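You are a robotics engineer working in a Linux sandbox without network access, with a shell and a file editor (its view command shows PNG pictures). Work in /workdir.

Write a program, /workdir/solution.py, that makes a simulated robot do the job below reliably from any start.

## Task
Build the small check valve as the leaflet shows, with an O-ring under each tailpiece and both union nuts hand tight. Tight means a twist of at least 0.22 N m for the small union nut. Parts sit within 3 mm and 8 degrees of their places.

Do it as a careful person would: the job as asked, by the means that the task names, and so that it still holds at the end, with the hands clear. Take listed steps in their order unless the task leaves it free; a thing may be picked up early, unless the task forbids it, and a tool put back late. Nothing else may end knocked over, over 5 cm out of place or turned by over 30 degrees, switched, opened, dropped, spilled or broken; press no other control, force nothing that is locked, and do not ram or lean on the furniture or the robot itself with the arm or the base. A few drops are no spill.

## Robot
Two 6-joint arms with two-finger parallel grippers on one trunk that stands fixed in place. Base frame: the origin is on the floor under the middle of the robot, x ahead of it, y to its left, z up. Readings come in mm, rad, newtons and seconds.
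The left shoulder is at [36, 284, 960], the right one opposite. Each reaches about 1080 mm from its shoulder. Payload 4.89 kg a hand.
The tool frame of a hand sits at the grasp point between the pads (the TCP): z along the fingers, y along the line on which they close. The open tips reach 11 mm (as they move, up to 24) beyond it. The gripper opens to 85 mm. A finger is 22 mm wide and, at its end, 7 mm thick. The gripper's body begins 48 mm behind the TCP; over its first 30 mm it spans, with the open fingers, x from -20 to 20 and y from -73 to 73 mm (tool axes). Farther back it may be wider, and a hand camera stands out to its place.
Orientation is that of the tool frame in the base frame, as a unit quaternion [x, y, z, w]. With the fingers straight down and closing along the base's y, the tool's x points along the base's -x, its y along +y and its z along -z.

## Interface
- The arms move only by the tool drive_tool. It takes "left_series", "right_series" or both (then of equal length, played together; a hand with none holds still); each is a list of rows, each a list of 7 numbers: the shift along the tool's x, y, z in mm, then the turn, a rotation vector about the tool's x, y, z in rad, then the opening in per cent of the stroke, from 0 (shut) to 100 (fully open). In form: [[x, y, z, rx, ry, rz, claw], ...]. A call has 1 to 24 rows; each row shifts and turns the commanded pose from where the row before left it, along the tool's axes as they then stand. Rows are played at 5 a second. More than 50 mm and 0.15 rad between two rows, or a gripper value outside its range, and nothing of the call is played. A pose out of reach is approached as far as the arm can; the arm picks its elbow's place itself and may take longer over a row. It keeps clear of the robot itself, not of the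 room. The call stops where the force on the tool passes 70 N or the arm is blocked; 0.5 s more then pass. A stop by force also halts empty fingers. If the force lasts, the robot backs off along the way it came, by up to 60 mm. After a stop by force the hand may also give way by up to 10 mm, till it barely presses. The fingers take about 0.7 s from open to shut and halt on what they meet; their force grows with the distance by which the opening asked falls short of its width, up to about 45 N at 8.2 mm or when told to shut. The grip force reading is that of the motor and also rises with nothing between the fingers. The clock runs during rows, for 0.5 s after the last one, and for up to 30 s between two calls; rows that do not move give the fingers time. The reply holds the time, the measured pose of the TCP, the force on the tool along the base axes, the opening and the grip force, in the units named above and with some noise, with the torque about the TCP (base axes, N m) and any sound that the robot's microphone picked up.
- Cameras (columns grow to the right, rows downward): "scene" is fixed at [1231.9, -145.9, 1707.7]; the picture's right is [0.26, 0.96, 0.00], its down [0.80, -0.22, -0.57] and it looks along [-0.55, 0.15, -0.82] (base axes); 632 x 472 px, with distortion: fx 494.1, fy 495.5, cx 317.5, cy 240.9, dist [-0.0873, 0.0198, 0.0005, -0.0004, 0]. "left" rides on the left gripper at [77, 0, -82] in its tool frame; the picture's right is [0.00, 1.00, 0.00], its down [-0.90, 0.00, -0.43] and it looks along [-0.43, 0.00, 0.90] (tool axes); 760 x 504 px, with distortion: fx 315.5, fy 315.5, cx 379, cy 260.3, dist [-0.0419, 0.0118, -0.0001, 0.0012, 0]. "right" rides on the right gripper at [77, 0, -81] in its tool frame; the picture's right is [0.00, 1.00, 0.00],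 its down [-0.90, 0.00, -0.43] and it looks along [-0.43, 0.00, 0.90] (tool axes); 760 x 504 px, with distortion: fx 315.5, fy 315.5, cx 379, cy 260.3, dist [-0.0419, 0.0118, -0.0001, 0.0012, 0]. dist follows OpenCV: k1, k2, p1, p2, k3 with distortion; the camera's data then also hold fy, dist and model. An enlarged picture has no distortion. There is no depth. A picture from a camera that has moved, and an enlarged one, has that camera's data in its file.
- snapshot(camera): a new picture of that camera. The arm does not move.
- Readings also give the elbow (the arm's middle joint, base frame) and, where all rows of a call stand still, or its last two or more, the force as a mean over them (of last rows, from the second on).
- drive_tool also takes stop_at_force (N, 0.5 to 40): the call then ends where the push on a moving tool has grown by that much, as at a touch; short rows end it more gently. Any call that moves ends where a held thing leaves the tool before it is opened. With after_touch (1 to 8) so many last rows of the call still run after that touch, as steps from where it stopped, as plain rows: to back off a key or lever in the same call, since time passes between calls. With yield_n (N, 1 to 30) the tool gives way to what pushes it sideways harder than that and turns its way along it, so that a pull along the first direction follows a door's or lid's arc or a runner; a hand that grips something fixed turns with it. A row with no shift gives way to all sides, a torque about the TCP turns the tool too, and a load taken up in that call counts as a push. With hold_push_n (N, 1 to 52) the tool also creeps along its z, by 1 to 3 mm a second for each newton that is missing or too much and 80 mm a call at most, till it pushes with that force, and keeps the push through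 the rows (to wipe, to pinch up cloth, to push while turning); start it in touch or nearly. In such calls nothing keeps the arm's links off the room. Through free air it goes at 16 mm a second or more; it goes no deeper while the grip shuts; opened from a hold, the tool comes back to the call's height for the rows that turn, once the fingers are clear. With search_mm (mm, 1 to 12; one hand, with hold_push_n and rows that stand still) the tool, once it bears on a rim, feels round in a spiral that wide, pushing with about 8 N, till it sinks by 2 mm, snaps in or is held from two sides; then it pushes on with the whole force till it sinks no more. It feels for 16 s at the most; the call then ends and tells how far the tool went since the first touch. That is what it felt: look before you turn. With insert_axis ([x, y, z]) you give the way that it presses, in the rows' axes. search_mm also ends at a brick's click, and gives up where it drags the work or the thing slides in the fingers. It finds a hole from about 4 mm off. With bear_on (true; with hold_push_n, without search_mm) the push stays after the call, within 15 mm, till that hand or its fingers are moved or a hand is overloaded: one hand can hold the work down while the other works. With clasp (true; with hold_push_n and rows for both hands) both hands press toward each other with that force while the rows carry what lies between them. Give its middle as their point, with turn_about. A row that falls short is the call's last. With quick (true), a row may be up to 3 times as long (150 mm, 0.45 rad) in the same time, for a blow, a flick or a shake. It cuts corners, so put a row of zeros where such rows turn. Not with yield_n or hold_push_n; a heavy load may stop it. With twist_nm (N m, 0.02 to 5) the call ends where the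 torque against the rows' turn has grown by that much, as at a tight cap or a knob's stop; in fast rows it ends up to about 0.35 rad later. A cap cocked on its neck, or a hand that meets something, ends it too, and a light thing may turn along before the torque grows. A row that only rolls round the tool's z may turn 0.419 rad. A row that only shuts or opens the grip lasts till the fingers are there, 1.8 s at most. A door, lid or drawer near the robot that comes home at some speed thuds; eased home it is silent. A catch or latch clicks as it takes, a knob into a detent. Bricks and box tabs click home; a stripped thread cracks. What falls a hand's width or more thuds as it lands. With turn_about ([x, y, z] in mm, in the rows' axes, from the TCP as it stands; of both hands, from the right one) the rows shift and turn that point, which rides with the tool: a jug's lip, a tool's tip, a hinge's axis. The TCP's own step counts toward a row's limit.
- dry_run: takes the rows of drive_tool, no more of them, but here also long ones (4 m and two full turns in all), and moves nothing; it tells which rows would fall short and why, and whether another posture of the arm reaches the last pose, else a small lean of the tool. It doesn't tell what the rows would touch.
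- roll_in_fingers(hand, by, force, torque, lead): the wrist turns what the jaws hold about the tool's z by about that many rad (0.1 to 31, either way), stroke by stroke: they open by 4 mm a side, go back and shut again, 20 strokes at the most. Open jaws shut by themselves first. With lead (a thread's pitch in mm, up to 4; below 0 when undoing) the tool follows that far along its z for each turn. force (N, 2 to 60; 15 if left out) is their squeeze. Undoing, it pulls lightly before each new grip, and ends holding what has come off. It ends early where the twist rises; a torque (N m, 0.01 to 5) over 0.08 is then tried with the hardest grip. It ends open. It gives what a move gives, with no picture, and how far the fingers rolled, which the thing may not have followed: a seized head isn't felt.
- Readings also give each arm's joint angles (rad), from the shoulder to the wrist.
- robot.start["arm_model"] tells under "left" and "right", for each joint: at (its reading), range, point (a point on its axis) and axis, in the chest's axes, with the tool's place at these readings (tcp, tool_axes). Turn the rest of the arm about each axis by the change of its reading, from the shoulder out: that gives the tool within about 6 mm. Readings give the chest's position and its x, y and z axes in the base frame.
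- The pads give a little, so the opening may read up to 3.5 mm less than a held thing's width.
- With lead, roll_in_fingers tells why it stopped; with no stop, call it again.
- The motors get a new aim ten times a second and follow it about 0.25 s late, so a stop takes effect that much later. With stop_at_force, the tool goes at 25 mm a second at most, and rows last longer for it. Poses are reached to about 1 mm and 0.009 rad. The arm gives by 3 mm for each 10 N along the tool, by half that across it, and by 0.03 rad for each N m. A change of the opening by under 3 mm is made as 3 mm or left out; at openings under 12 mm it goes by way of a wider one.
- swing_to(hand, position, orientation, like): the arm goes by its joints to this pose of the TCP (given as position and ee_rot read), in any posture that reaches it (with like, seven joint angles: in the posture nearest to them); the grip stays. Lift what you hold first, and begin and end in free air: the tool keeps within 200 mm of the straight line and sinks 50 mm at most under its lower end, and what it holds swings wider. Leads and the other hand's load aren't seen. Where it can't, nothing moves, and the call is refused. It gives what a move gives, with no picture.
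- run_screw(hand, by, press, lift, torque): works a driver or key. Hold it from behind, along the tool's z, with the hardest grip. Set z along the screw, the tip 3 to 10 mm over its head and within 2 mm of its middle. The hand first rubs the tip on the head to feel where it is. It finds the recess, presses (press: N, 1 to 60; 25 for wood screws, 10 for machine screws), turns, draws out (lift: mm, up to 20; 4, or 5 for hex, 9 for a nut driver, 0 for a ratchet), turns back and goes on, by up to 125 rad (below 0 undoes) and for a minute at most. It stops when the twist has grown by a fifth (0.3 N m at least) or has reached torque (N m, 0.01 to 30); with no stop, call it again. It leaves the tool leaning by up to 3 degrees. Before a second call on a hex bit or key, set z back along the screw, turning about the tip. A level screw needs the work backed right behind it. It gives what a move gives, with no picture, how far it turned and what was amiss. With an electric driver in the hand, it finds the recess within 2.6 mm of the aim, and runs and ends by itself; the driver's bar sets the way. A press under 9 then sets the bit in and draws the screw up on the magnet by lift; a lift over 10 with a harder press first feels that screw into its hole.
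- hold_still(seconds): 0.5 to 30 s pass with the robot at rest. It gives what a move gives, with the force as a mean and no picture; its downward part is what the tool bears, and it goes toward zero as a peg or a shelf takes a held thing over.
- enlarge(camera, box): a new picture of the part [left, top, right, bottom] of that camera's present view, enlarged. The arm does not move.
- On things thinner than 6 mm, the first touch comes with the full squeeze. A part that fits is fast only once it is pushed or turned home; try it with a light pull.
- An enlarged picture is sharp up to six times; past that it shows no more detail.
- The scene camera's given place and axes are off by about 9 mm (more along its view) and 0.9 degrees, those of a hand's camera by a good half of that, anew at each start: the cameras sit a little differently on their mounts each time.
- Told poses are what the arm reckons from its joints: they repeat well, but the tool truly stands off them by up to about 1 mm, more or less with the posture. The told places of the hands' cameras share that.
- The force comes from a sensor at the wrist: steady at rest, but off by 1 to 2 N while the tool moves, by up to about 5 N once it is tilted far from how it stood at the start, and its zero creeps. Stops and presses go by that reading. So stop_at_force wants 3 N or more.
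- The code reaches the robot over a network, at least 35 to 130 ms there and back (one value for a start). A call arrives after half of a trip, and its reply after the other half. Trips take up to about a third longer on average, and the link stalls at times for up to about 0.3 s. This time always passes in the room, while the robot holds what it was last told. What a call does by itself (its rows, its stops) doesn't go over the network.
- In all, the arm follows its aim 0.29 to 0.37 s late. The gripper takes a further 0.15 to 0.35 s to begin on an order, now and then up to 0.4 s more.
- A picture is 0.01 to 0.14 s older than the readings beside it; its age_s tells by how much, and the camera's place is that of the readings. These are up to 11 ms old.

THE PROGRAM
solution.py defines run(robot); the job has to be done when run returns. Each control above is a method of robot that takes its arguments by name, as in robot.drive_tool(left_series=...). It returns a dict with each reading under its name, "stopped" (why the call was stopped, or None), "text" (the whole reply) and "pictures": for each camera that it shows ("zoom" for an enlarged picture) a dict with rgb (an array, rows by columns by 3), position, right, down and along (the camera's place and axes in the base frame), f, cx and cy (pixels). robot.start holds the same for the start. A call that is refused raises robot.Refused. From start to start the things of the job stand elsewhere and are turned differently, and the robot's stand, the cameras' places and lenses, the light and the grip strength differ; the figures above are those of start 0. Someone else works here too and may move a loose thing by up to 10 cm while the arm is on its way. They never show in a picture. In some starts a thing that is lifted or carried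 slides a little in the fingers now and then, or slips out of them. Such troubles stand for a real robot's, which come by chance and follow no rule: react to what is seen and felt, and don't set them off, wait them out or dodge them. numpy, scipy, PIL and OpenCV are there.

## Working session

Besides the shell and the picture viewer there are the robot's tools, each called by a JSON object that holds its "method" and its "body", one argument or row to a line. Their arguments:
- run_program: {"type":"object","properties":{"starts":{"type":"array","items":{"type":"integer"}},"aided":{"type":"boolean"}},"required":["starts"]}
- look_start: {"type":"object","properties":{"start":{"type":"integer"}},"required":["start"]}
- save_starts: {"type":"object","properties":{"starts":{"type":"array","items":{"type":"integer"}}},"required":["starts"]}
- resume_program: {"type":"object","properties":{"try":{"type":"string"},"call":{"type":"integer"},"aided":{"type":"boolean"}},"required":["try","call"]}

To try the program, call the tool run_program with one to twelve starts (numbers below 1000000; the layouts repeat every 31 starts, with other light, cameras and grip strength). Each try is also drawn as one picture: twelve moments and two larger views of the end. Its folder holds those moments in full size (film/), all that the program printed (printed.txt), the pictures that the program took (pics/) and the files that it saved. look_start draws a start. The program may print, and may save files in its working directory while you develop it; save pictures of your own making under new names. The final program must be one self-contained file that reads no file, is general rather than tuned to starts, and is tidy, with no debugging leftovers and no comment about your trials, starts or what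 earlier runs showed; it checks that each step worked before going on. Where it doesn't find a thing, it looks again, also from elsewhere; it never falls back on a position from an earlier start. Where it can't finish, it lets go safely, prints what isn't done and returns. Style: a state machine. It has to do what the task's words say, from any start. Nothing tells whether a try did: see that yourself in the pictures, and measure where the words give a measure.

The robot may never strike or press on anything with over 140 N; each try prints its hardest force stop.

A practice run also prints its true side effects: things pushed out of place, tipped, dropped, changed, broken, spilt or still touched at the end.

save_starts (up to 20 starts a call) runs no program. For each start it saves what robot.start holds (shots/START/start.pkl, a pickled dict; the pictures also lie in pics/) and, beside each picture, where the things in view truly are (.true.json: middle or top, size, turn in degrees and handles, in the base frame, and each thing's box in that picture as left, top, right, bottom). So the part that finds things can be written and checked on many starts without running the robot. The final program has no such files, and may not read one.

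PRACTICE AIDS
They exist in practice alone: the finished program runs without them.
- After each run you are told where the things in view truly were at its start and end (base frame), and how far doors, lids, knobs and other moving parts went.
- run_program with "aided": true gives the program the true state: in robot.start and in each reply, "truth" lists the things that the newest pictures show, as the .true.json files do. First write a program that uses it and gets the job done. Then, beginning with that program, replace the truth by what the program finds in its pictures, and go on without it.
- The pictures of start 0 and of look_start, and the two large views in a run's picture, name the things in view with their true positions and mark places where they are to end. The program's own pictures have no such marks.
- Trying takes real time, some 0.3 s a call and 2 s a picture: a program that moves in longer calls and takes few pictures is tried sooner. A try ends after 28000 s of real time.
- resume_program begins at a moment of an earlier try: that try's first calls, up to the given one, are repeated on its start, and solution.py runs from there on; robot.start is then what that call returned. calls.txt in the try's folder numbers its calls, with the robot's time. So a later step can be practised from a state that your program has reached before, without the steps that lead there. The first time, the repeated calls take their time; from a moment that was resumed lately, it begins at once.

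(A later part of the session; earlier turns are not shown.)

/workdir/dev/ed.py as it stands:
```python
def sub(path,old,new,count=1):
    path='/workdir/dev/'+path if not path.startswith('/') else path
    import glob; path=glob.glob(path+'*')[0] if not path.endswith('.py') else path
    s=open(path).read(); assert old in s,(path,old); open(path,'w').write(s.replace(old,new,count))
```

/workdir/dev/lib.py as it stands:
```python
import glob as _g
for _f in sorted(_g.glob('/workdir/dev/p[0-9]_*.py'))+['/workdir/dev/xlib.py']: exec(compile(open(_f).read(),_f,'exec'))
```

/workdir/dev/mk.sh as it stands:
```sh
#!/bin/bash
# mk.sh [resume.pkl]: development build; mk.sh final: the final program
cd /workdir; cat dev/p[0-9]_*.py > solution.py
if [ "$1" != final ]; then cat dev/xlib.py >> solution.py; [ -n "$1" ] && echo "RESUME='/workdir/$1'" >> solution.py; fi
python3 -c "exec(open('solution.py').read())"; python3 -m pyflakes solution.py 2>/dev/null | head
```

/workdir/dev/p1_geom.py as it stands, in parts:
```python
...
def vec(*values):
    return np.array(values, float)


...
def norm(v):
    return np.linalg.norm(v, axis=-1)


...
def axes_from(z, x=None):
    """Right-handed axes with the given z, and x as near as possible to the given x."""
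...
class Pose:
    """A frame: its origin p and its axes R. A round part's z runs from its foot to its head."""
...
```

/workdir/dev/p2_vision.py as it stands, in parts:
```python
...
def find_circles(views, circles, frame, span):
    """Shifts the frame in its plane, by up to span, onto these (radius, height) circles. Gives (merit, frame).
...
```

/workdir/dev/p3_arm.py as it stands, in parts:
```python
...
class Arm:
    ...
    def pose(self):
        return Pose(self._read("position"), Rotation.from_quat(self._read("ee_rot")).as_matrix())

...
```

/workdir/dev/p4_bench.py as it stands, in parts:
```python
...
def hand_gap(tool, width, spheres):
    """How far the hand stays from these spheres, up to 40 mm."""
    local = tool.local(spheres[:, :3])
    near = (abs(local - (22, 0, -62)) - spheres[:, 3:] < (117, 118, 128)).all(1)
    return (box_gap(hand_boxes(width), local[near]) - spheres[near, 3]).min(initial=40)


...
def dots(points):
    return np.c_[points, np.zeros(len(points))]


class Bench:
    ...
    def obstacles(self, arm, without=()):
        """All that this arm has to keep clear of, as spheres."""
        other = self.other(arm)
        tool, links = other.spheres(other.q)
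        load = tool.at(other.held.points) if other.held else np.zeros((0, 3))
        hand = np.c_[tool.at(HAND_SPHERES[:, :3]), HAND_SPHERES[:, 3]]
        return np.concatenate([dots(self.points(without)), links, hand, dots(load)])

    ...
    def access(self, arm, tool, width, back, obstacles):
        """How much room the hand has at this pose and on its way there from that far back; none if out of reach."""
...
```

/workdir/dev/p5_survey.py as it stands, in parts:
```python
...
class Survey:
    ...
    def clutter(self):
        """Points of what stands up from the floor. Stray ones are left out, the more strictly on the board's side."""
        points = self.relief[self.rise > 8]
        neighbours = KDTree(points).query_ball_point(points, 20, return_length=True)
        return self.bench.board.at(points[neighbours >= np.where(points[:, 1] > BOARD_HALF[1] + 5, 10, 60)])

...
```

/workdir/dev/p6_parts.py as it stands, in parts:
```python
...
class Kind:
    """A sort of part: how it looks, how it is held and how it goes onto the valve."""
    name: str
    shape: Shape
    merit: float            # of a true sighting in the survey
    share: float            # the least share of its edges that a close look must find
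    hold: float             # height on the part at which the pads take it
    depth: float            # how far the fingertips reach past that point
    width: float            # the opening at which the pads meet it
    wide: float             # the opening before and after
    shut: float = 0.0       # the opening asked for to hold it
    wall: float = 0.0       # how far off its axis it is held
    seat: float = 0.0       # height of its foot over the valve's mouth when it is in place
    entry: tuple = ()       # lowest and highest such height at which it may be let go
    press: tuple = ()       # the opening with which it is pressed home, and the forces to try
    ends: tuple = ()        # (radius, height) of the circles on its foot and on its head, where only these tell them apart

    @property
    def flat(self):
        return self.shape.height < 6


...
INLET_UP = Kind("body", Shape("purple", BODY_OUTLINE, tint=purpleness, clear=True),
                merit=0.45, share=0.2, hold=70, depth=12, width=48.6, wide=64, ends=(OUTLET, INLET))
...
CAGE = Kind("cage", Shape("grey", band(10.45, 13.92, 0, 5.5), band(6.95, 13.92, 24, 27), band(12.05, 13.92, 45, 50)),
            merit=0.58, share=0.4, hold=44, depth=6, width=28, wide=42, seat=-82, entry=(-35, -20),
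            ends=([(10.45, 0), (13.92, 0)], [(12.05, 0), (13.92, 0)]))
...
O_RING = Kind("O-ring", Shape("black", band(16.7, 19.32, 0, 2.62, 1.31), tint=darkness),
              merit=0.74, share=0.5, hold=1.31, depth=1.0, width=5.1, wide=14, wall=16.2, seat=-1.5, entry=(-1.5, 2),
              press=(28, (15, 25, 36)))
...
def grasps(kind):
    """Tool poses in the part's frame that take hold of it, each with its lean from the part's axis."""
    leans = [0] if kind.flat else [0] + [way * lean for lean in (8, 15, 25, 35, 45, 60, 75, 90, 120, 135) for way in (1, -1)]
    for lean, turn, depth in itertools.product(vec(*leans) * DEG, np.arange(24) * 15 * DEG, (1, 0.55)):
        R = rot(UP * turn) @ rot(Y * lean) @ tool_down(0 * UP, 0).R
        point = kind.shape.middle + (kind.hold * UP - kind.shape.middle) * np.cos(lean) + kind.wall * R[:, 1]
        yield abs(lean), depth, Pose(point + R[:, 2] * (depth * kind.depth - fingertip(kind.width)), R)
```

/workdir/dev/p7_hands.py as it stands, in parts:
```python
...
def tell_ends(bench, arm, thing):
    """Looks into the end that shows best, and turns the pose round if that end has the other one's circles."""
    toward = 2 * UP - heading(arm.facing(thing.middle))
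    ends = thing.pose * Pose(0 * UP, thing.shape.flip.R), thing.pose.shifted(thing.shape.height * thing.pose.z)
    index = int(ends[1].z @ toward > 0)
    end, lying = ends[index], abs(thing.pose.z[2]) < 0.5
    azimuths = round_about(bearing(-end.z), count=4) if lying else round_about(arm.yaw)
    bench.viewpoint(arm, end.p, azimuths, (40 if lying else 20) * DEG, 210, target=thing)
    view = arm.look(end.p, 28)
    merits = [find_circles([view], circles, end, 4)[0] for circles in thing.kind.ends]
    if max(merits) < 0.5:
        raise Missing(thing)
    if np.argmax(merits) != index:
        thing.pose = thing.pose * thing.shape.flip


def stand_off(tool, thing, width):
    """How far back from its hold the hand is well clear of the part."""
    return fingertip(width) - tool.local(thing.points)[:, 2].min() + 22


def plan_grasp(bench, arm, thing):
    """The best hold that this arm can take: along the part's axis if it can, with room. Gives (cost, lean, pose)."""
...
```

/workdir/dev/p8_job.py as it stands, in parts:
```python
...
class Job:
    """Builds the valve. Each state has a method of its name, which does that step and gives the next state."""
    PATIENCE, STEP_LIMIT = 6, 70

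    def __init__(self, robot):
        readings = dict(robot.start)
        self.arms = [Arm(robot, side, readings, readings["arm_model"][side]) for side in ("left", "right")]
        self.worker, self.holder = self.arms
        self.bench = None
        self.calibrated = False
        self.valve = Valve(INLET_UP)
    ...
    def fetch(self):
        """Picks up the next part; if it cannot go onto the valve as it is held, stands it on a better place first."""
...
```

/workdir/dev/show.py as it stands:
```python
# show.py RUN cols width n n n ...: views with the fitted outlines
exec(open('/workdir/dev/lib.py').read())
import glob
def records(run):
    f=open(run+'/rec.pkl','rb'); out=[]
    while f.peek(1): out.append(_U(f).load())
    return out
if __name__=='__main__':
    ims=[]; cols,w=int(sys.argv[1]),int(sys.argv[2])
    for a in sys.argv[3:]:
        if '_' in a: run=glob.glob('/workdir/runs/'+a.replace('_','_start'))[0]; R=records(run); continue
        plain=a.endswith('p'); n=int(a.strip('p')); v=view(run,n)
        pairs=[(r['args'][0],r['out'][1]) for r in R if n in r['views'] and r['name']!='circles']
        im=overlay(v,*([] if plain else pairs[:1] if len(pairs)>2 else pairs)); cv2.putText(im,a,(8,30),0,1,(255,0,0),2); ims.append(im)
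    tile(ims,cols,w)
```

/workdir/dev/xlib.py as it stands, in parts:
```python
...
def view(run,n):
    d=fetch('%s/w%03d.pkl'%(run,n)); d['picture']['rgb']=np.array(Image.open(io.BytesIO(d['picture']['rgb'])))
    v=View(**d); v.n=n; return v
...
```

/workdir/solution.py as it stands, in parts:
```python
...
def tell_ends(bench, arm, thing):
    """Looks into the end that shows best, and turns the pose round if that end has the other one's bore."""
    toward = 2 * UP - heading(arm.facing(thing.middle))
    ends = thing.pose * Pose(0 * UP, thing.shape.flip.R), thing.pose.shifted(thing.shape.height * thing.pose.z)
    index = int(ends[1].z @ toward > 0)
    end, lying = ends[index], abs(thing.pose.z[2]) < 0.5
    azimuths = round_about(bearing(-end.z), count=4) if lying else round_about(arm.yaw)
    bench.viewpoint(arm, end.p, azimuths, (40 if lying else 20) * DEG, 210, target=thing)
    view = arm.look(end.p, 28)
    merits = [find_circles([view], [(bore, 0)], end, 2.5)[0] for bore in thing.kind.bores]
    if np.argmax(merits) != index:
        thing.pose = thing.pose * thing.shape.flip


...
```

```bash
cd /workdir; cat dev/t12.py; cat dev/data.py; ls runs | tail -5; du -sh runs; df -h . | tail -1
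```

```text
exec(open('/workdir/dev/data.py').read())
def test(tag,vs,b,true):
    S=Survey(Bench(b,()),[vs[:3],vs[3:]]); t=time.time(); V=Valve(INLET_UP)
    print(tag,' | '.join('%.2f d%d t%d'%(m,norm(p.at(V.shape.middle)-true),angle_between(p.z,UP)/DEG) for m,p in S.candidates(V,resting_axes(INLET_UP)[0],4)),'%.1fs'%(time.time()-t))
for r in OLD:
    vs,b,T=old_survey(r); test(r[-7:],vs,b,next(t['centre'] for t in T if t['name']=='clear valve body'))
for job,vs in new_surveys('runs/032_start4'): test('s4',vs,job.bench.board,(718,63,823))
for k,(job,vs) in enumerate(new_surveys('runs/032_start0')): test('s0',vs,job.bench.board,(687,-4,796) if k else (707,201,785))
for run in ('runs/032_start4','runs/032_start0'):
    out=[]
    for r in records(run):
        if r['name']=='measure' and r['args'][0] is INLET_UP.shape:
            s,p=measure(r['args'][0],[view(run,n) for n in r['views']],*r['args'][1:]); T=[t for t in r['truth'] if t['name']=='clear valve body']
            out.append('%.2f>%.2f(%.0f)'%(r['out'][0],s,norm(p.at(INLET_UP.shape.middle)-T[0]['centre']) if T else -1))
    print(*out[:14],'...',*out[-4:])
for run in ('runs/032_start4','runs/032_start0'):
    out=[]
    for r in records(run):
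        if r['name']=='circles' and r['by']=='tell_ends' and r['args'][0][0][0] in(10.5,10.45):
            K=INLET_UP if r['args'][0][0][0]==10.5 else CAGE
            out.append('%s:%s'%(r['views'][0],vec(*[find_circles([view(run,r['views'][0])],c,r['args'][1],4)[0] for c in K.ends])))
    print(*out[:12])
exec(open('/workdir/dev/show.py').read().split("if __name__")[0])
def old_survey(r):
    W=[np.percentile(np.array(Image.open(sorted(glob.glob(r+'/pics/*%s.png'%h))[0]).convert('RGB')).reshape(-1,3),85,axis=0) for h in('right','left')]; vs=[]
    for i,f in enumerate(sorted(glob.glob(r+'/v*survey.pkl'))):
        d=pickle.load(open(f,'rb')); tool=Pose(*d['tool']); vs.append(View(dict(rgb=d['rgb'],f=d['focal'][0],fy=d['focal'][1],cx=d['centre'][0],cy=d['centre'][1],dist=d['dist']),tool,tool.inverse()*Pose(*d['camera']),d['width'],W[i//3]))
    T=pickle.load(open(r+'/truth.pkl','rb')); b=Pose(*T['board']); b.p[2]=770
    return vs,b,T['truth']
OLD=sorted(glob.glob('/workdir/runs/03[01]_start*'))
def jobs(run):
    for f in sorted(glob.glob(run+'/job*.pkl')): yield fetch(f)
def new_surveys(run):
    for job,state,n,nv in jobs(run):
        if state is State.SURVEY and os.path.exists('%s/w%03d.pkl'%(run,nv+6)): yield job,[view(run,nv+k) for k in range(1,7)]
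031_start38
031_start39
031_start43
032_start0
032_start4
1.4G	runs
/dev/vda        252G  2.8G   79G   4% /
```

```bash
cd /workdir; cat > dev/t14.py <<'E'
exec(open('/workdir/dev/data.py').read())
for run in ('runs/032_start4','runs/032_start0'):
    for r in records(run):
        if r['name']=='circles' and r['by']=='tell_ends' and r['args'][0][0][0] in(10.5,10.45):
            K=INLET_UP if r['args'][0][0][0]==10.5 else CAGE
            v=view(run,r['views'][0])
            if r['views'][0]>60: continue
            print(run[-6:],r['views'][0],K.name,*[vec(*[find_circles([v],c[:1],r['args'][1],s)[0] for c in K.ends]) for s in (2.5,3.5)], [ (find_circles([v],c[:1],r['args'][1],3.5)[1].p-r['args'][1].p).round(1) for c in K.ends])
E
python3 dev/t14.py
```

```text
start4 23 body [0.51 1.02] [0.51 1.02] [array([ 0.3,  0.4, -0. ]), array([-1.7,  0.2,  0. ])]
start4 26 cage [0.62 2.05] [0.62 2.05] [array([ 1.1, -1.1,  0. ]), array([-0.1, -0. , -0. ])]
start0 23 body [1.35 0.9 ] [1.35 0.9 ] [array([-0.6, -0. ,  1.4]), array([-0.9, -0. ,  1.6])]
start0 27 body [1.01 0.73] [1.01 0.73] [array([-0.4,  0.5,  0.8]), array([-0.1,  0.2,  0.9])]
start0 31 body [1.08 0.71] [1.08 0.71] [array([-0.6,  0.9,  0.8]), array([-0.4,  0.5,  0.8])]
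start0 35 body [1.12 0.73] [1.12 0.73] [array([-0.6,  0.9,  1. ]), array([-0.3,  0.4,  1. ])]
start0 39 body [1.08 0.76] [1.08 0.76] [array([-0.4,  0.6,  0.6]), array([-0.6,  1. ,  0.7])]
start0 43 body [1.19 0.78] [1.19 0.78] [array([-0.6,  0.8,  2.3]), array([-0.5,  0.6,  2.5])]
start0 47 body [1.03 0.74] [1.03 0.74] [array([-0.4,  0.5,  1. ]), array([-0.1,  0.2,  1.2])]
start0 51 body [1.1  0.74] [1.1  0.74] [array([-0.5,  0.7,  1.2]), array([-0.2,  0.3,  1.4])]
start0 55 body [1.1  0.79] [1.1  0.79] [array([-0.5,  0.7,  1.2]), array([-0.3,  0.4,  1.3])]
start0 59 body [1.01 0.76] [1.01 0.76] [array([-0.5,  0.7,  1.1]), array([-0.7,  1. ,  1.2])]
```

```bash
cd /workdir; python3 - <<'E'
exec(open('/workdir/dev/ed.py').read())
sub('p7_','find_circles([view], circles, end, 4)[0]','find_circles([view], circles[:1], end, 3)[0]')
sub('p7_',"turns the pose round if that end has the other one's circles","turns the pose round if that end has the other one's bore")
sub('p6_',"# (radius, height) of the circles on its foot and on its head, where only these tell them apart","# (radius, height) of the circles on its foot and on its head, the bore first")
sub('p8_','PATIENCE, STEP_LIMIT = 6, 70','PATIENCE, STEP_LIMIT = 2, 16')
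E
dev/mk.sh
```

```text
(no output)
```

{"method": "run_program", "body": {
  "starts": [0,4],
  "aided": true
}}

```text
start 0: the program ran to its end; ended at 460 s after 245 calls; force stops 0; side effects: none; picture: runs/033_start0/film.png
truly, at the start (base frame, mm): clear valve body middle [707.0, 201.0, 785.0], turned 179.0 degrees; grey ball cage middle [867.0, 45.0, 795.0], turned 73.0 degrees; orange check ball middle [568.0, 25.0, 781.0], turned -104.0 degrees; thick seat seal middle [795.0, -60.0, 781.0], turned 0.0 degrees; small tailpiece middle [591.0, -102.0, 783.0], turned -156.0 degrees; small tailpiece middle [499.0, -114.0, 781.0], turned 12.0 degrees; white seat carrier middle [561.0, 102.0, 778.0], turned 173.0 degrees; thin o-ring middle [465.0, 35.0, 780.0], turned 0.0 degrees; small union nut middle [856.0, -48.0, 782.0], turned -6.0 degrees; thin o-ring middle [465.0, -50.0, 780.0], turned 0.0 degrees; small union nut middle [967.0, -110.0, 779.0], turned 156.0 degrees; clear check valve middle [550.0, 224.0, 791.0], turned 66.0 degrees; inlet union nut middle [495.0, 248.0, 791.0], turned -114.0 degrees; inlet tailpiece middle [478.0, 256.0, 791.0], turned 66.0 degrees; outlet union nut middle [606.0, 199.0, 791.0], turned 66.0 degrees; outlet tailpiece middle [623.0, 191.0, 791.0], turned -114.0 degrees
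truly, at the end (base frame, mm): clear valve body middle [690.0, -9.0, 823.0], turned 86.0 degrees; grey ball cage middle [691.0, -10.0, 829.0], turned 127.0 degrees; orange check ball middle [568.0, 25.0, 781.0], turned -104.0 degrees; thick seat seal middle [795.0, -60.0, 781.0], turned 0.0 degrees; small tailpiece middle [591.0, -102.0, 783.0], turned -156.0 degrees; small tailpiece middle [499.0, -114.0, 781.0], turned 12.0 degrees; white seat carrier middle [561.0, 102.0, 778.0], turned 173.0 degrees; thin o-ring middle [465.0, 35.0, 780.0], turned 0.0 degrees; small union nut middle [856.0, -48.0, 782.0], turned -6.0 degrees; thin o-ring middle [465.0, -50.0, 780.0], turned 0.0 degrees; small union nut middle [967.0, -110.0, 779.0], turned 156.0 degrees; valve leaflet middle [519.0, 469.0, 893.0], turned -2.0 degrees
truly, parts that move: desk sign back leaf turns from -20 (shut) to 0 (open) degrees: 0 at the start, 0 to 0 on the way, 0 at the end
check: the cage is not in its place
fetch: no cage is at [491. 233. 773.]
not done: cage, ball, seat seal, carrier, O-ring, tailpiece, union nut, O-ring, tailpiece, union nut

start 4: the program ran to its end; ended at 546 s after 314 calls; force stops 0; side effects: none; picture: runs/033_start4/film.png
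truly, at the start (base frame, mm): clear valve body middle [718.0, 63.0, 823.0], turned 77.0 degrees; grey ball cage middle [746.0, -19.0, 796.0], turned -71.0 degrees; orange check ball middle [589.0, 36.0, 781.0], turned -121.0 degrees; thick seat seal middle [795.0, -10.0, 781.0], turned 0.0 degrees; small tailpiece middle [530.0, 58.0, 783.0], turned -92.0 degrees; small tailpiece middle [634.0, -66.0, 780.0], turned 15.0 degrees; white seat carrier middle [591.0, 127.0, 783.0], turned 164.0 degrees; thin o-ring middle [465.0, 85.0, 780.0], turned 0.0 degrees; small union nut middle [803.0, 104.0, 782.0], turned 1.0 degrees; thin o-ring middle [465.0, 0.0, 780.0], turned 0.0 degrees; small union nut middle [973.0, -25.0, 782.0], turned 95.0 degrees; red desk sign middle [779.0, 396.0, 807.0], turned -16.0 degrees; desk sign back leaf middle [785.0, 415.0, 807.0], turned to 0.0 degrees (shut -20.0, open 0.0); outlet tailpiece middle [623.0, 241.0, 791.0], turned -114.0 degrees; outlet union nut middle [606.0, 249.0, 791.0], turned 66.0 degrees; valve leaflet middle [514.0, 500.0, 893.0], turned 0.0 degrees
truly, at the end (base frame, mm): clear valve body middle [718.0, 63.0, 823.0], turned 77.0 degrees; small tailpiece middle [530.0, 58.0, 783.0], turned -92.0 degrees; small tailpiece middle [634.0, -66.0, 780.0], turned 15.0 degrees; white seat carrier middle [718.0, 63.0, 862.0], turned 97.0 degrees; thin o-ring middle [465.0, 85.0, 780.0], turned 0.0 degrees; small union nut middle [803.0, 104.0, 782.0], turned 1.0 degrees; thin o-ring middle [465.0, 0.0, 780.0], turned 0.0 degrees; small union nut middle [973.0, -25.0, 782.0], turned 95.0 degrees; valve leaflet middle [514.0, 500.0, 893.0], turned 0.0 degrees
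truly, parts that move: desk sign back leaf turns from -20 (shut) to 0 (open) degrees: 0 at the start, 0 to 0 on the way, 0 at the end
fetch: the left hand cannot get at the O-ring
fetch: the left hand cannot get at the O-ring
fetch: the left hand cannot get at the O-ring
not done: O-ring, tailpiece, union nut, O-ring, tailpiece, union nut
```

```bash
cd /workdir; cat runs/033_start0/log.txt | cut -c1-230; echo; cat runs/033_start4/log.txt | cut -c1-230
```

```text
0 0s == CALIBRATE cage
40 72s == SURVEY cage
61 104s   survey body [706 201 784] t90 | ball [567  24 782] t0 | n nut [856 -47 782] t0 | piece [ 592 -103  784] t0 |  seal [794 -60 781] t0 | piece [ 499 -116  780] t22 | cage [866  46 795] t0 | rrier [559 101 777] t22 | n nut [
61 104s == STAND cage
68 128s   measure INLET_UP [21, 22] 0.52 [707.5 147.7 785.4] d [ 2.2 -1.   0.8] [ 0.01  1.   -0.02] true-est [-0.8  1.3  0.5] t90
71 133s   circles 10.5 [23] 1.54 [707.1 147.7 784.3] d [-0.4 -0. ]
71 133s   circles 15.67 [23] 0.81 [707.3 147.7 786.8] d [-0.1  0. ]
71 133s   grasp right cost 153 lean 90 tilt 1 0.3s
74 137s   pick INLET_UP 24 0.43 d(tool) [-0.2 -0.1  0.8] [-57.3   0.1] w 64.3 true-est [-0.9  1.2  1.3] t90
78 142s   feel pick False short [ 0.1  0.5 -0.1] w 64.3
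83 159s    !! stopped in row 15 (right hand): the force on the tool changed by as mu 
83 159s   feel put_down True short [ 0.1 -0.2  8.8] w 49.0
85 161s == STAND cage
92 174s   measure INLET_UP [25, 26] 0.32 [713.7  34.8 796. ] d [-6.8  4.  -0.6] [-0.59 -0.8  -0.01] true-est [0.2 1.1 0.4] t90
95 178s   circles 10.5 [27] 0.29 [650.9 -48.2 795.7] d [-0.9  0.7]
95 178s   circles 15.67 [27] 0.90 [651.9 -48.9 795.2] d [ 0. -0.]
95 178s   grasp right cost 57 lean 45 tilt 45 0.2s
99 187s   pick INLET_UP 28 0.34 d(tool) [-0.7  0.   1. ] [-41.    0.1] w 63.9 true-est [0.1 0.9 1.6] t90
101 192s   feel pick False short [ 0.1  0.3 -0.3] w 63.9
106 206s    !! stopped in row 15 (right hand): the force on the tool changed by as mu 
106 206s   feel put_down True short [0.1 0.4 8.4] w 49.0
108 209s == STAND cage
115 222s   measure INLET_UP [29, 30] 0.28 [689.4 -10.6 770.4] d [-0.5  0.5 -1.1] [-0.3  0.6] true-est [0.9 1.  0.6] t0
118 224s   circles 10.5 [31] 0.54 [684.8  -8.8 874.4] d [-4.1  0.8]
118 224s   circles 15.67 [31] 0.99 [690.8  -9.7 874.4] d [ 2.  -0.2]
118 224s == FETCH cage
125 234s   measure CAGE [32, 33] 0.79 [867.3  44.1 769.4] d [ 1.6 -1.5 -0.6] [-0.3  0.2] true-est [-0.1  0.8  0.6] t0
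128 237s   circles 10.45 [34] 0.76 [866.5  42.9 819.4] d [-0.5 -1.4]
128 237s   circles 12.05 [34] 1.85 [867.3  44.5 819.4] d [0.2 0.2]
128 237s   grasp right cost 6 lean 8 tilt 8 0.2s
131 239s   pick CAGE 35 0.81 d(tool) [-0.   0.  -0.3] [-8.3  0.3] w 42.2 true-est [-0.1  0.8  0.2] t0
133 242s   feel pick False short [-0.1 -0.6 -0.2] w 42.2
136 245s   check_hold CAGE 36 0.81 d(tool) [-0.2  0.1 -0.3] [-8.3 -0.3] w 27.5 true-est [-0.2  1.   0.4] t1
136 245s == INSERT cage
142 255s   circles 15.67 [37, 38] 0.89 [690.3 -10.2 875.5] d [ 1.2 -0.2]
144 256s   check_hold CAGE 39 0.81 d(tool) [-0.1  0.1  0. ] [-8.5 -0.3] w 27.5 true-est [-0.   0.7 -0.3] t0
150 268s   feel insert False short [-0.4 -0.7 -1.2] w 27.5
152 271s == CHECK cage
158 279s   circles 15.67 [40, 41] 0.95 [690.1  -9.9 875.5] d [-0.2  0.3]
158 279s   measure CAGE [40, 41] 0.53 [691.7  -8.9 800.2] d [0.9 0.3 6.8] [-1.7 -1.8] true-est [ 0.1 -0.3  3.8] t5
158 279s PRINT check: the cage is not in its place
158 279s SETBACK
158 279s == RECOVER cage
161 286s == SURVEY cage
184 324s   survey ball [567  25 782] t0 | n nut [856 -47 782] t0 | piece [ 499 -115  780] t22 |  seal [794 -59 781] t0 | n nut [ 967 -109  780] t22 | rrier [559 101 777] t22 | piece [ 592 -103  784] t0 | -ring [464  33 780] t0 | -
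184 324s == STAND cage
191 350s   measure INLET_UP [48, 49] 0.27 [689.5 -11.  770.2] d [-1.1  0.2  0.1] [-0.1  0.8] true-est [0.6 1.3 0.8] t0
194 352s   circles 10.5 [50] 0.57 [690.2  -7.2 874.1] d [1.  2.4]
194 352s   circles 15.67 [50] 1.02 [690.6 -10.  874.2] d [ 1.4 -0.4]
194 352s == CHECK cage
200 360s   circles 15.67 [51, 52] 0.97 [690.4  -9.9 875.5] d [1.  0.4]
200 360s   measure CAGE [51, 52] 0.71 [693.  -10.7 804.3] d [ 0.9 -0.3 10.8] [-4.   1.1] true-est [-0.2  0.2 -0.3] t5
200 360s == FETCH cage
208 376s   measure CAGE [53, 54] 0.19 [468.1 216.6 786.2] d [-4.4  0.9 11.2] [ 0.73  0.68 -0.07] true-est [ 204.6 -243.6   44.4] t5
208 376s PRINT fetch: no cage is at [491. 233. 773.]
208 376s SETBACK
208 376s == RECOVER cage
211 385s == SURVEY cage
232 417s   survey n nut [856 -47 782] t0 | ball [568  23 782] t0 | rrier [563 103 777] t22 |  seal [795 -59 781] t0 | -ring [464  33 780] t0 | -ring [464 -53 780] t0 | n nut [ 966 -109  780] t22 | piece [ 499 -117  780] t22 | body
232 417s == STAND cage
239 450s   measure INLET_UP [61, 62] 0.27 [689.5 -10.8 770.3] d [ 0.2 -0.9  0.2] [-0.2  0.8] true-est [0.6 1.1 0.7] t0
242 453s   circles 10.5 [63] 0.62 [690.9  -6.5 874.2] d [1.7 2.8]
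242 453s   circles 15.67 [63] 1.05 [690.7  -9.9 874.3] d [ 1.5 -0.6]
242 453s == CHECK cage
242 453s == FINISH cage
242 453s PRINT not done: cage, ball, seat seal, carrier, O-ring, tailpiece, union nut, O-ring, tailpiece, union nut
245 460s end 10

0 0s == CALIBRATE cage
40 72s == SURVEY cage
61 105s   survey ball [589  35 782] t0 | cage [746 -20 795] t0 | n nut [803 103 782] t0 | piece [530  58 784] t0 | -ring [464  -1 780] t0 | -ring [464  84 780] t0 | n nut [974 -25 782] t0 | body [718  63 822] t0 | rrier [590 127 7
61 105s == STAND cage
68 127s   measure INLET_UP [21, 22] 0.34 [717.   61.5 771.9] d [-0.1 -0.3  1.4] [0.6 0.9] true-est [ 0.4  0.7 -0.9] t0
71 130s   circles 10.5 [23] 0.49 [717.4  64.  875.9] d [-0.8  0.8]
71 130s   circles 15.67 [23] 1.01 [716.4  63.3 875.9] d [-1.8  0.1]
71 130s == FETCH cage
78 143s   measure CAGE [24, 25] 0.87 [746.1 -19.2 771.9] d [-0.3  0.6  1.4] [-0.1  0.1] true-est [-0.1  0.2 -0.9] t0
81 145s   circles 10.45 [26] 0.58 [747.5 -20.3 821.9] d [ 1.4 -1.1]
81 145s   circles 12.05 [26] 2.03 [746.1 -19.4 821.9] d [ 0.  -0.2]
81 145s   grasp right cost -2 lean 0 tilt 0 0.2s
84 148s   pick CAGE 27 0.90 d(tool) [ 0.3  0.  -0.2] [ 0.1 -0.2] w 42.2 true-est [ 0.1  0.5 -1.1] t0
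86 151s   feel pick False short [-0.1 -0.4  0.3] w 42.2
89 155s   check_hold CAGE 28 0.84 d(tool) [ 0.2  0.1 -0.1] [0.2 0.1] w 27.5 true-est [ 0.3  0.3 -0.6] t1
89 155s == INSERT cage
95 164s   circles 15.67 [29, 30] 1.00 [718.2  62.8 875.9] d [0.7 0.6]
97 166s   check_hold CAGE 31 0.86 d(tool) [ 0.  -0.1  0.1] [0.2 0.1] w 27.5 true-est [-0.3 -0.3 -0.8] t0
100 175s   feel insert False short [-0.3  0.1 -0.7] w 27.5
102 178s == CHECK cage
108 186s   circles 15.67 [32, 33] 0.95 [718.   62.5 875.9] d [-0.2 -0.3]
108 186s   measure CAGE [32, 33] 0.80 [718.2  62.4 793.4] d [ 0.1 -0.1 -0.5] [-0.1 -0. ] true-est [-0.1  0.6 -0.4] t0
108 186s == FETCH ball
115 198s   measure BALL [34, 35] 1.00 [589.   35.9 770.3] d [ 0.3  0.6 -0.2] [0. 0.] true-est [-0.   0.1 -0.8] t0
115 198s   grasp right cost -2 lean 0 tilt 0 0.1s
118 202s   pick BALL 36 1.00 d(tool) [ 0.1 -0.1 -0.2] [-0. -0.] w 38.4 true-est [ 0.1  0.2 -0.9] t0
120 205s   feel pick False short [-0.3 -0.6 -0.1] w 38.4
123 208s   check_hold BALL 37 0.79 d(tool) [ 0.3 -0.5 -0.3] [-0. -0.] w 22.7 true-est [0.  0.7 0.2] t0
123 208s == INSERT ball
129 218s   circles 15.67 [38, 39] 0.96 [717.9  62.6 875.9] d [-0.1  0.1]
131 219s   check_hold BALL 40 0.87 d(tool) [-0.   0.1  0.1] [0.1 0. ] w 22.7 true-est [-0.1  0.3  0. ] t0
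133 223s   feel insert False short [0.2 0.2 0.5] w 22.7
135 226s == CHECK ball
141 234s   circles 15.67 [41, 42] 0.95 [718.2  62.8 875.9] d [0.3 0.1]
141 234s   measure BALL [41, 42] 0.71 [718.4  62.5 819. ] d [ 0.2 -0.3  0.4] [0. 0.] true-est [-0.4  0.5 -0.5] t16
141 234s == FETCH seat seal
148 245s   measure SEAL [43, 44] 0.97 [795.  -10.2 778.9] d [ 0.7  0.5 -0.1] [-0.5 -0. ] true-est [-0.   0.2 -0.6] t0
148 245s   grasp right cost -1 lean 0 tilt 1 0.0s
151 247s   pick SEAL 45 0.99 d(tool) [ 0.3 -0.2 -0.4] [0.3 0.1] w 38.4 true-est [-0.2  0.5 -1. ] t0
153 250s   feel pick False short [ 0.1  0.1 -0.3] w 38.1
156 253s   check_hold SEAL 46 1.00 d(tool) [-0.2 -0.   0.4] [ 1.1 -0.6] w 24.0 true-est [0.1 0.1 0.8] t0
156 253s == INSERT seat seal
162 262s   circles 15.67 [47, 48] 1.04 [718.   62.5 875.9] d [-0.2 -0.2]
164 263s   check_hold SEAL 49 0.99 d(tool) [ 0.1 -0.1 -0.1] [ 1.  -0.4] w 24.0 true-est [0.3 0.2 0.1] t1
166 268s    !! stopped in row 10 (right hand): the force on the tool changed by as mu 
166 268s   feel insert True short [ 0.5 -0.   1.6] w 24.0
168 270s == CHECK seat seal
174 279s   circles 15.67 [50, 51] 0.96 [717.7  62.7 875.9] d [-0.3  0.2]
174 279s   measure SEAL [50, 51] 0.80 [718.2  62.8 844.1] d [0.5 0.  0.2] [ 0.6 -0.4] true-est [-0.2  0.2 -0.7] t0
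174 279s == FETCH carrier
181 291s   measure CARRIER [52, 53] 0.95 [590.8 126.8 769.8] d [ 0.8  0.1 -0.7] [0.  0.1] true-est [ 0.2  0.1 -0.2] t0
181 291s   measure CARRIER [52, 53] 0.63 [590.9 126.9 798. ] d [-0.  -0.   1.4] [-0.01 -0.   -1.  ] true-est [ 0.2  0.2 -1.6] t0
181 291s   grasp right cost -2 lean 0 tilt 0 0.1s
184 295s   pick CARRIER 54 0.92 d(tool) [ 0.3 -0.2 -0.6] [-0.   0.1] w 43.5 true-est [ 0.2  0.5 -0.8] t0
187 299s   feel pick False short [ 0.1  0.2 -0.2] w 43.5
190 302s   check_hold CARRIER 55 0.93 d(tool) [ 0.5  0.2 -0.6] [0.2 0. ] w 30.4 true-est [ 0.   0.4 -0.8] t0
190 302s == INSERT carrier
196 312s   circles 15.67 [56, 57] 0.94 [717.9  62.3 875.9] d [ 0.2 -0.4]
198 313s   check_hold CARRIER 58 0.95 d(tool) [ 0.1 -0.  -0. ] [ 0.  -0.1] w 30.4 true-est [ 0.7 -0.5 -0.8] t0
200 318s   feel insert False short [-0.3  0.5 -0.5] w 30.4
202 321s == CHECK carrier
208 329s   circles 15.67 [59, 60] 0.98 [718.1  62.7 875.9] d [0.2 0.4]
208 329s   measure CARRIER [59, 60] 0.82 [717.   62.6 849.5] d [-0.6  0.1  0.2] [2.  0.8] true-est [0.5 0.2 0.1] t0
208 329s == PRESS carrier
212 337s    !! stopped in row 7 (right hand): the force on the tool changed by as muc 
212 337s   feel press True short [ 0.4 -0.3  5.2] w 0.0
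214 342s    !!  snap
218 347s    !! stopped in row 9 (right hand): the force on the tool changed by as muc 
218 347s   feel press True short [ 0.2  0.1 12. ] w 0.0
219 348s == FETCH O-ring
227 368s   measure O_RING [61, 62] 1.00 [464.9  -0.2 779.2] d [0.5 0.8 0.2] [-0.1  0.3] true-est [ 0.1  0.2 -0.5] t0
227 368s PRINT fetch: the left hand cannot get at the O-ring
227 368s SETBACK
227 368s == RECOVER O-ring
231 378s == SURVEY O-ring
254 418s   survey -ring [464  84 780] t0 | piece [529  57 784] t0 | n nut [803 104 782] t0 | n nut [974 -26 782] t0 | piece [634 -67 780] t22 | -ring [464  -1 780] t0 | body [718  62 822] t0
254 418s == STAND O-ring
261 435s   circles 15.67 [69, 70] 1.08 [718.6  63.  875.9] d [0.9 0.7]
261 435s == FETCH O-ring
269 454s   measure O_RING [71, 72] 1.00 [464.8  84.7 779.4] d [0.6 0.4 0.4] [0.1 0.2] true-est [ 0.2  0.3 -0.7] t0
269 454s PRINT fetch: the left hand cannot get at the O-ring
269 454s SETBACK
269 454s == RECOVER O-ring
273 465s == SURVEY O-ring
295 500s   survey piece [529  57 784] t0 | -ring [465  -1 780] t0 | n nut [975 -26 782] t0 | -ring [464  84 780] t0 | n nut [803 104 782] t0 | body [718  62 822] t0 | piece [634 -66 780] t22
295 500s == STAND O-ring
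302 516s   circles 15.67 [79, 80] 1.04 [718.3  62.9 875.9] d [0.3 0.8]
302 516s == FETCH O-ring
310 536s   measure O_RING [81, 82] 0.73 [464.6  -0.  779.4] d [-0.   1.3  0.4] [-0.6  0.6] true-est [ 0.4  0.  -0.7] t0
310 536s PRINT fetch: the left hand cannot get at the O-ring
310 536s == FINISH O-ring
310 536s PRINT not done: O-ring, tailpiece, union nut, O-ring, tailpiece, union nut
314 546s end 6
```

```bash
cd /workdir; python3 dev/show.py 3 620 033_0 39 51p 52 48p 49p 50p; cat > dev/t15.py <<'E'
exec(open('/workdir/dev/data.py').read())
job,state,n,nv=fetch('runs/033_start4/job0219.pkl'); b=job.bench
for th in [t for t in b.things if t.kind is O_RING]:
  for arm in job.arms:
    print(arm.side,plan_grasp(b,arm,th)[:2])
    obs=b.obstacles(arm,[th]); own=dots(th.points)
    frame=Pose(th.pose.p,axes_from(th.pose.z,b.board.R[:,0]))
    print([(round(hand_gap(frame*g,14,own),1),round(b.access(arm,frame*g,14,stand_off(frame*g,th,14),obs),1)) for l,d,g in list(grasps(O_RING))[::6]])
  print(b.clutter[norm(b.clutter-th.middle)<60].round())
E
python3 dev/t15.py
```

```text
left (inf, None)
[(np.float64(4.5), np.float64(0.1)), (np.float64(4.4), np.float64(0.1)), (np.float64(4.4), np.float64(0.1)), (np.float64(4.4), 0.0), (np.float64(4.5), np.float64(0.1)), (np.float64(4.5), np.float64(0.1)), (np.float64(4.5), np.float64(0.1)), (np.float64(4.5), np.float64(0.1))]
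right (inf, None)
[(np.float64(4.5), np.float64(0.1)), (np.float64(4.4), np.float64(0.1)), (np.float64(4.4), np.float64(0.1)), (np.float64(4.4), np.float64(0.1)), (np.float64(4.5), np.float64(0.1)), (np.float64(4.5), 0.0), (np.float64(4.5), np.float64(0.1)), (np.float64(4.5), np.float64(0.1))]
[[463.  -6. 779.]
 [466.  -6. 779.]
 [460.  -3. 779.]
 [469.  -2. 779.]
 [460.   0. 779.]
 [469.   1. 779.]
 [463.   3. 779.]
 [466.   3. 779.]]
left (inf, None)
[(np.float64(4.5), np.float64(0.1)), (np.float64(4.4), np.float64(0.1)), (np.float64(4.4), np.float64(0.1)), (np.float64(4.4), 0.0), (np.float64(4.5), np.float64(0.1)), (np.float64(4.5), np.float64(0.1)), (np.float64(4.5), np.float64(0.1)), (np.float64(4.5), np.float64(0.1))]
right (inf, None)
[(np.float64(4.5), np.float64(0.1)), (np.float64(4.4), np.float64(0.1)), (np.float64(4.4), np.float64(0.1)), (np.float64(4.4), np.float64(0.1)), (np.float64(4.5), np.float64(0.1)), (np.float64(4.5), 0.0), (np.float64(4.5), np.float64(0.1)), (np.float64(4.5), np.float64(0.1))]
[[460.  81. 779.]
 [469.  82. 779.]
 [460.  84. 779.]
 [469.  85. 779.]
 [460.  87. 779.]
 [463.  87. 779.]
 [466.  87. 779.]
 [469.  88. 779.]]
```

View /tmp/a.png

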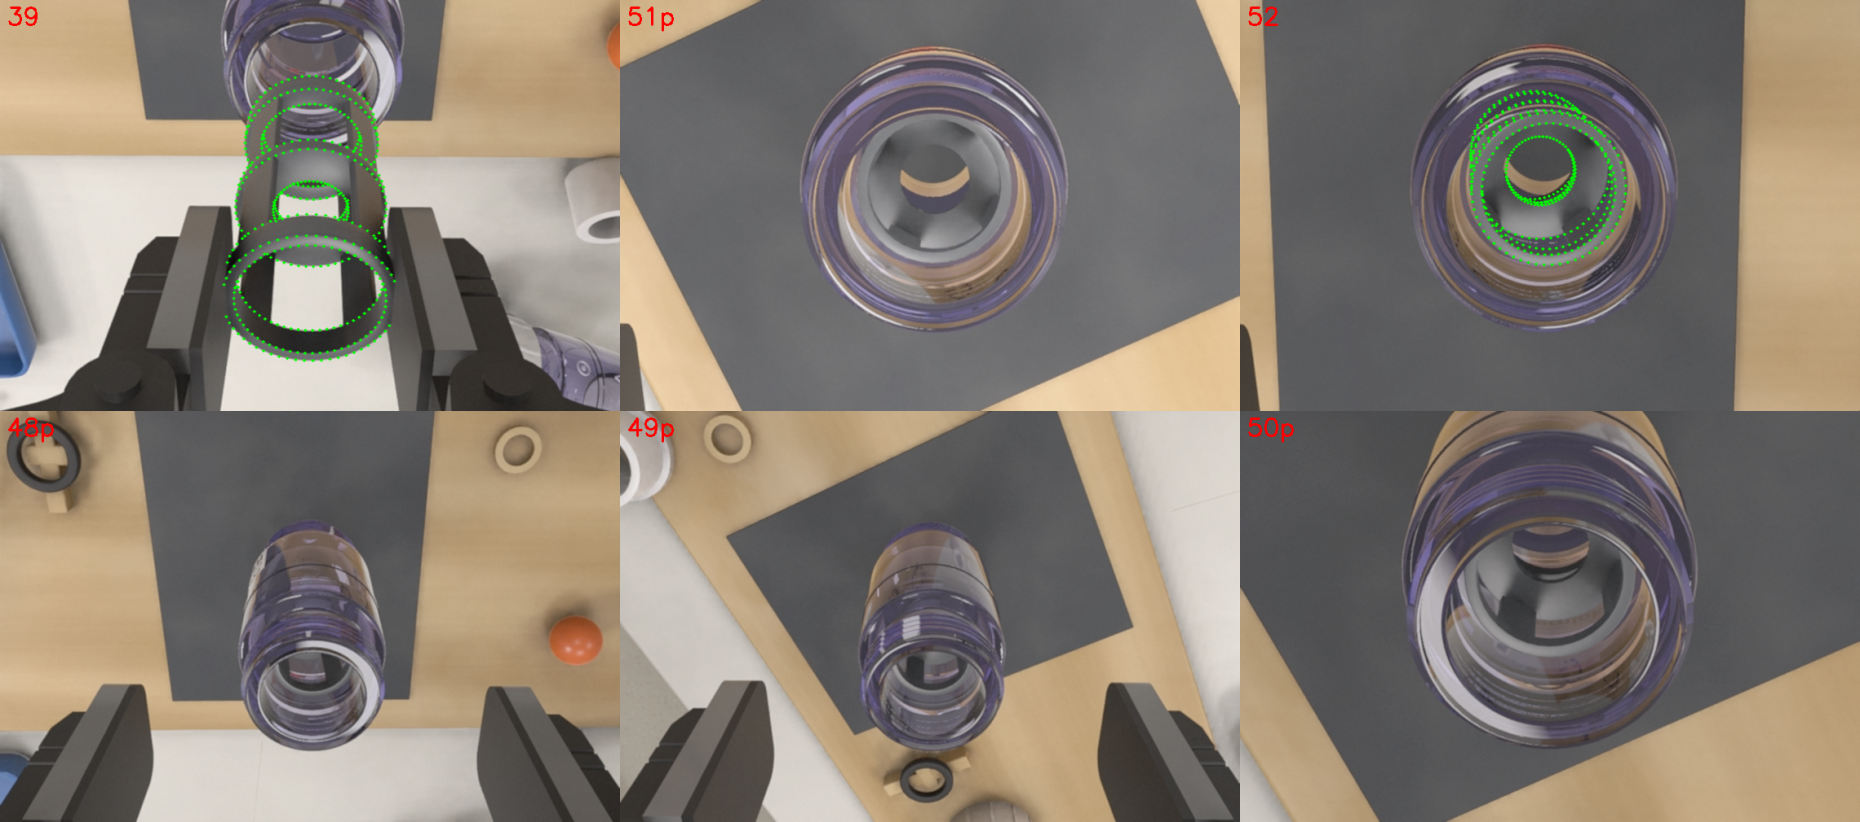

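```bash
cd /workdir; ls runs/033_start4/pics | wc -l; ls runs/033_start4/pics | head -8; ls -l --time-style=full-iso runs/033_start4/job*.pkl | awk '{print $7,$9}' | head -20; head -c 600 runs/033_start4/calls.txt; nproc
```

```text
170
000_left.json
000_left.png
000_right.json
000_right.png
000_scene.json
000_scene.png
001_left.json
001_left.png
05:10:54.913602512 runs/033_start4/job0000.pkl
05:12:16.170260889 runs/033_start4/job0040.pkl
05:13:04.067825974 runs/033_start4/job0061.pkl
05:13:30.099413862 runs/033_start4/job0071.pkl
05:14:03.501110031 runs/033_start4/job0089.pkl
05:14:42.071598502 runs/033_start4/job0102.pkl
05:14:51.673758930 runs/033_start4/job0108.pkl
05:15:23.320785044 runs/033_start4/job0123.pkl
05:15:50.205380581 runs/033_start4/job0135.pkl
05:16:00.053915524 runs/033_start4/job0141.pkl
05:16:25.774907796 runs/033_start4/job0156.pkl
05:17:04.800649125 runs/033_start4/job0168.pkl
05:17:15.266133241 runs/033_start4/job0174.pkl
05:17:46.375345437 runs/033_start4/job0190.pkl
05:18:34.170912489 runs/033_start4/job0202.pkl
05:18:45.399726649 runs/033_start4/job0208.pkl
05:19:37.874914817 runs/033_start4/job0219.pkl
05:20:02.973093415 runs/033_start4/job0227.pkl
05:20:14.705056846 runs/033_start4/job0231.pkl
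05:21:07.277435792 runs/033_start4/job0254.pkl
1 0.1 s snapshot
2 0.3 s snapshot
3 5.6 s drive_tool
4 8.3 s drive_tool
5 9.3 s drive_tool
6 9.4 s enlarge
7 13.3 s drive_tool
8 14.3 s drive_tool
9 14.4 s enlarge
10 18.7 s drive_tool
11 19.7 s drive_tool
12 19.7 s enlarge
13 23.5 s drive_tool
14 24.5 s drive_tool
15 24.6 s enlarge
16 28.9 s drive_tool
17 29.9 s drive_tool
18 29.9 s enlarge
19 33.9 s drive_tool
20 34.8 s drive_tool
21 34.9 s enlarge
22 40.7 s drive_tool
23 45.9 s drive_tool
24 46.8 s drive_tool
25 46.9 s enlarge
26 50.8 s drive_tool
27 51.8 s drive_tool
28 51.9 s enlarge
29 56.2 s drive_tool
30 57.1 s drive_tool
31 57.2 s enl2
```

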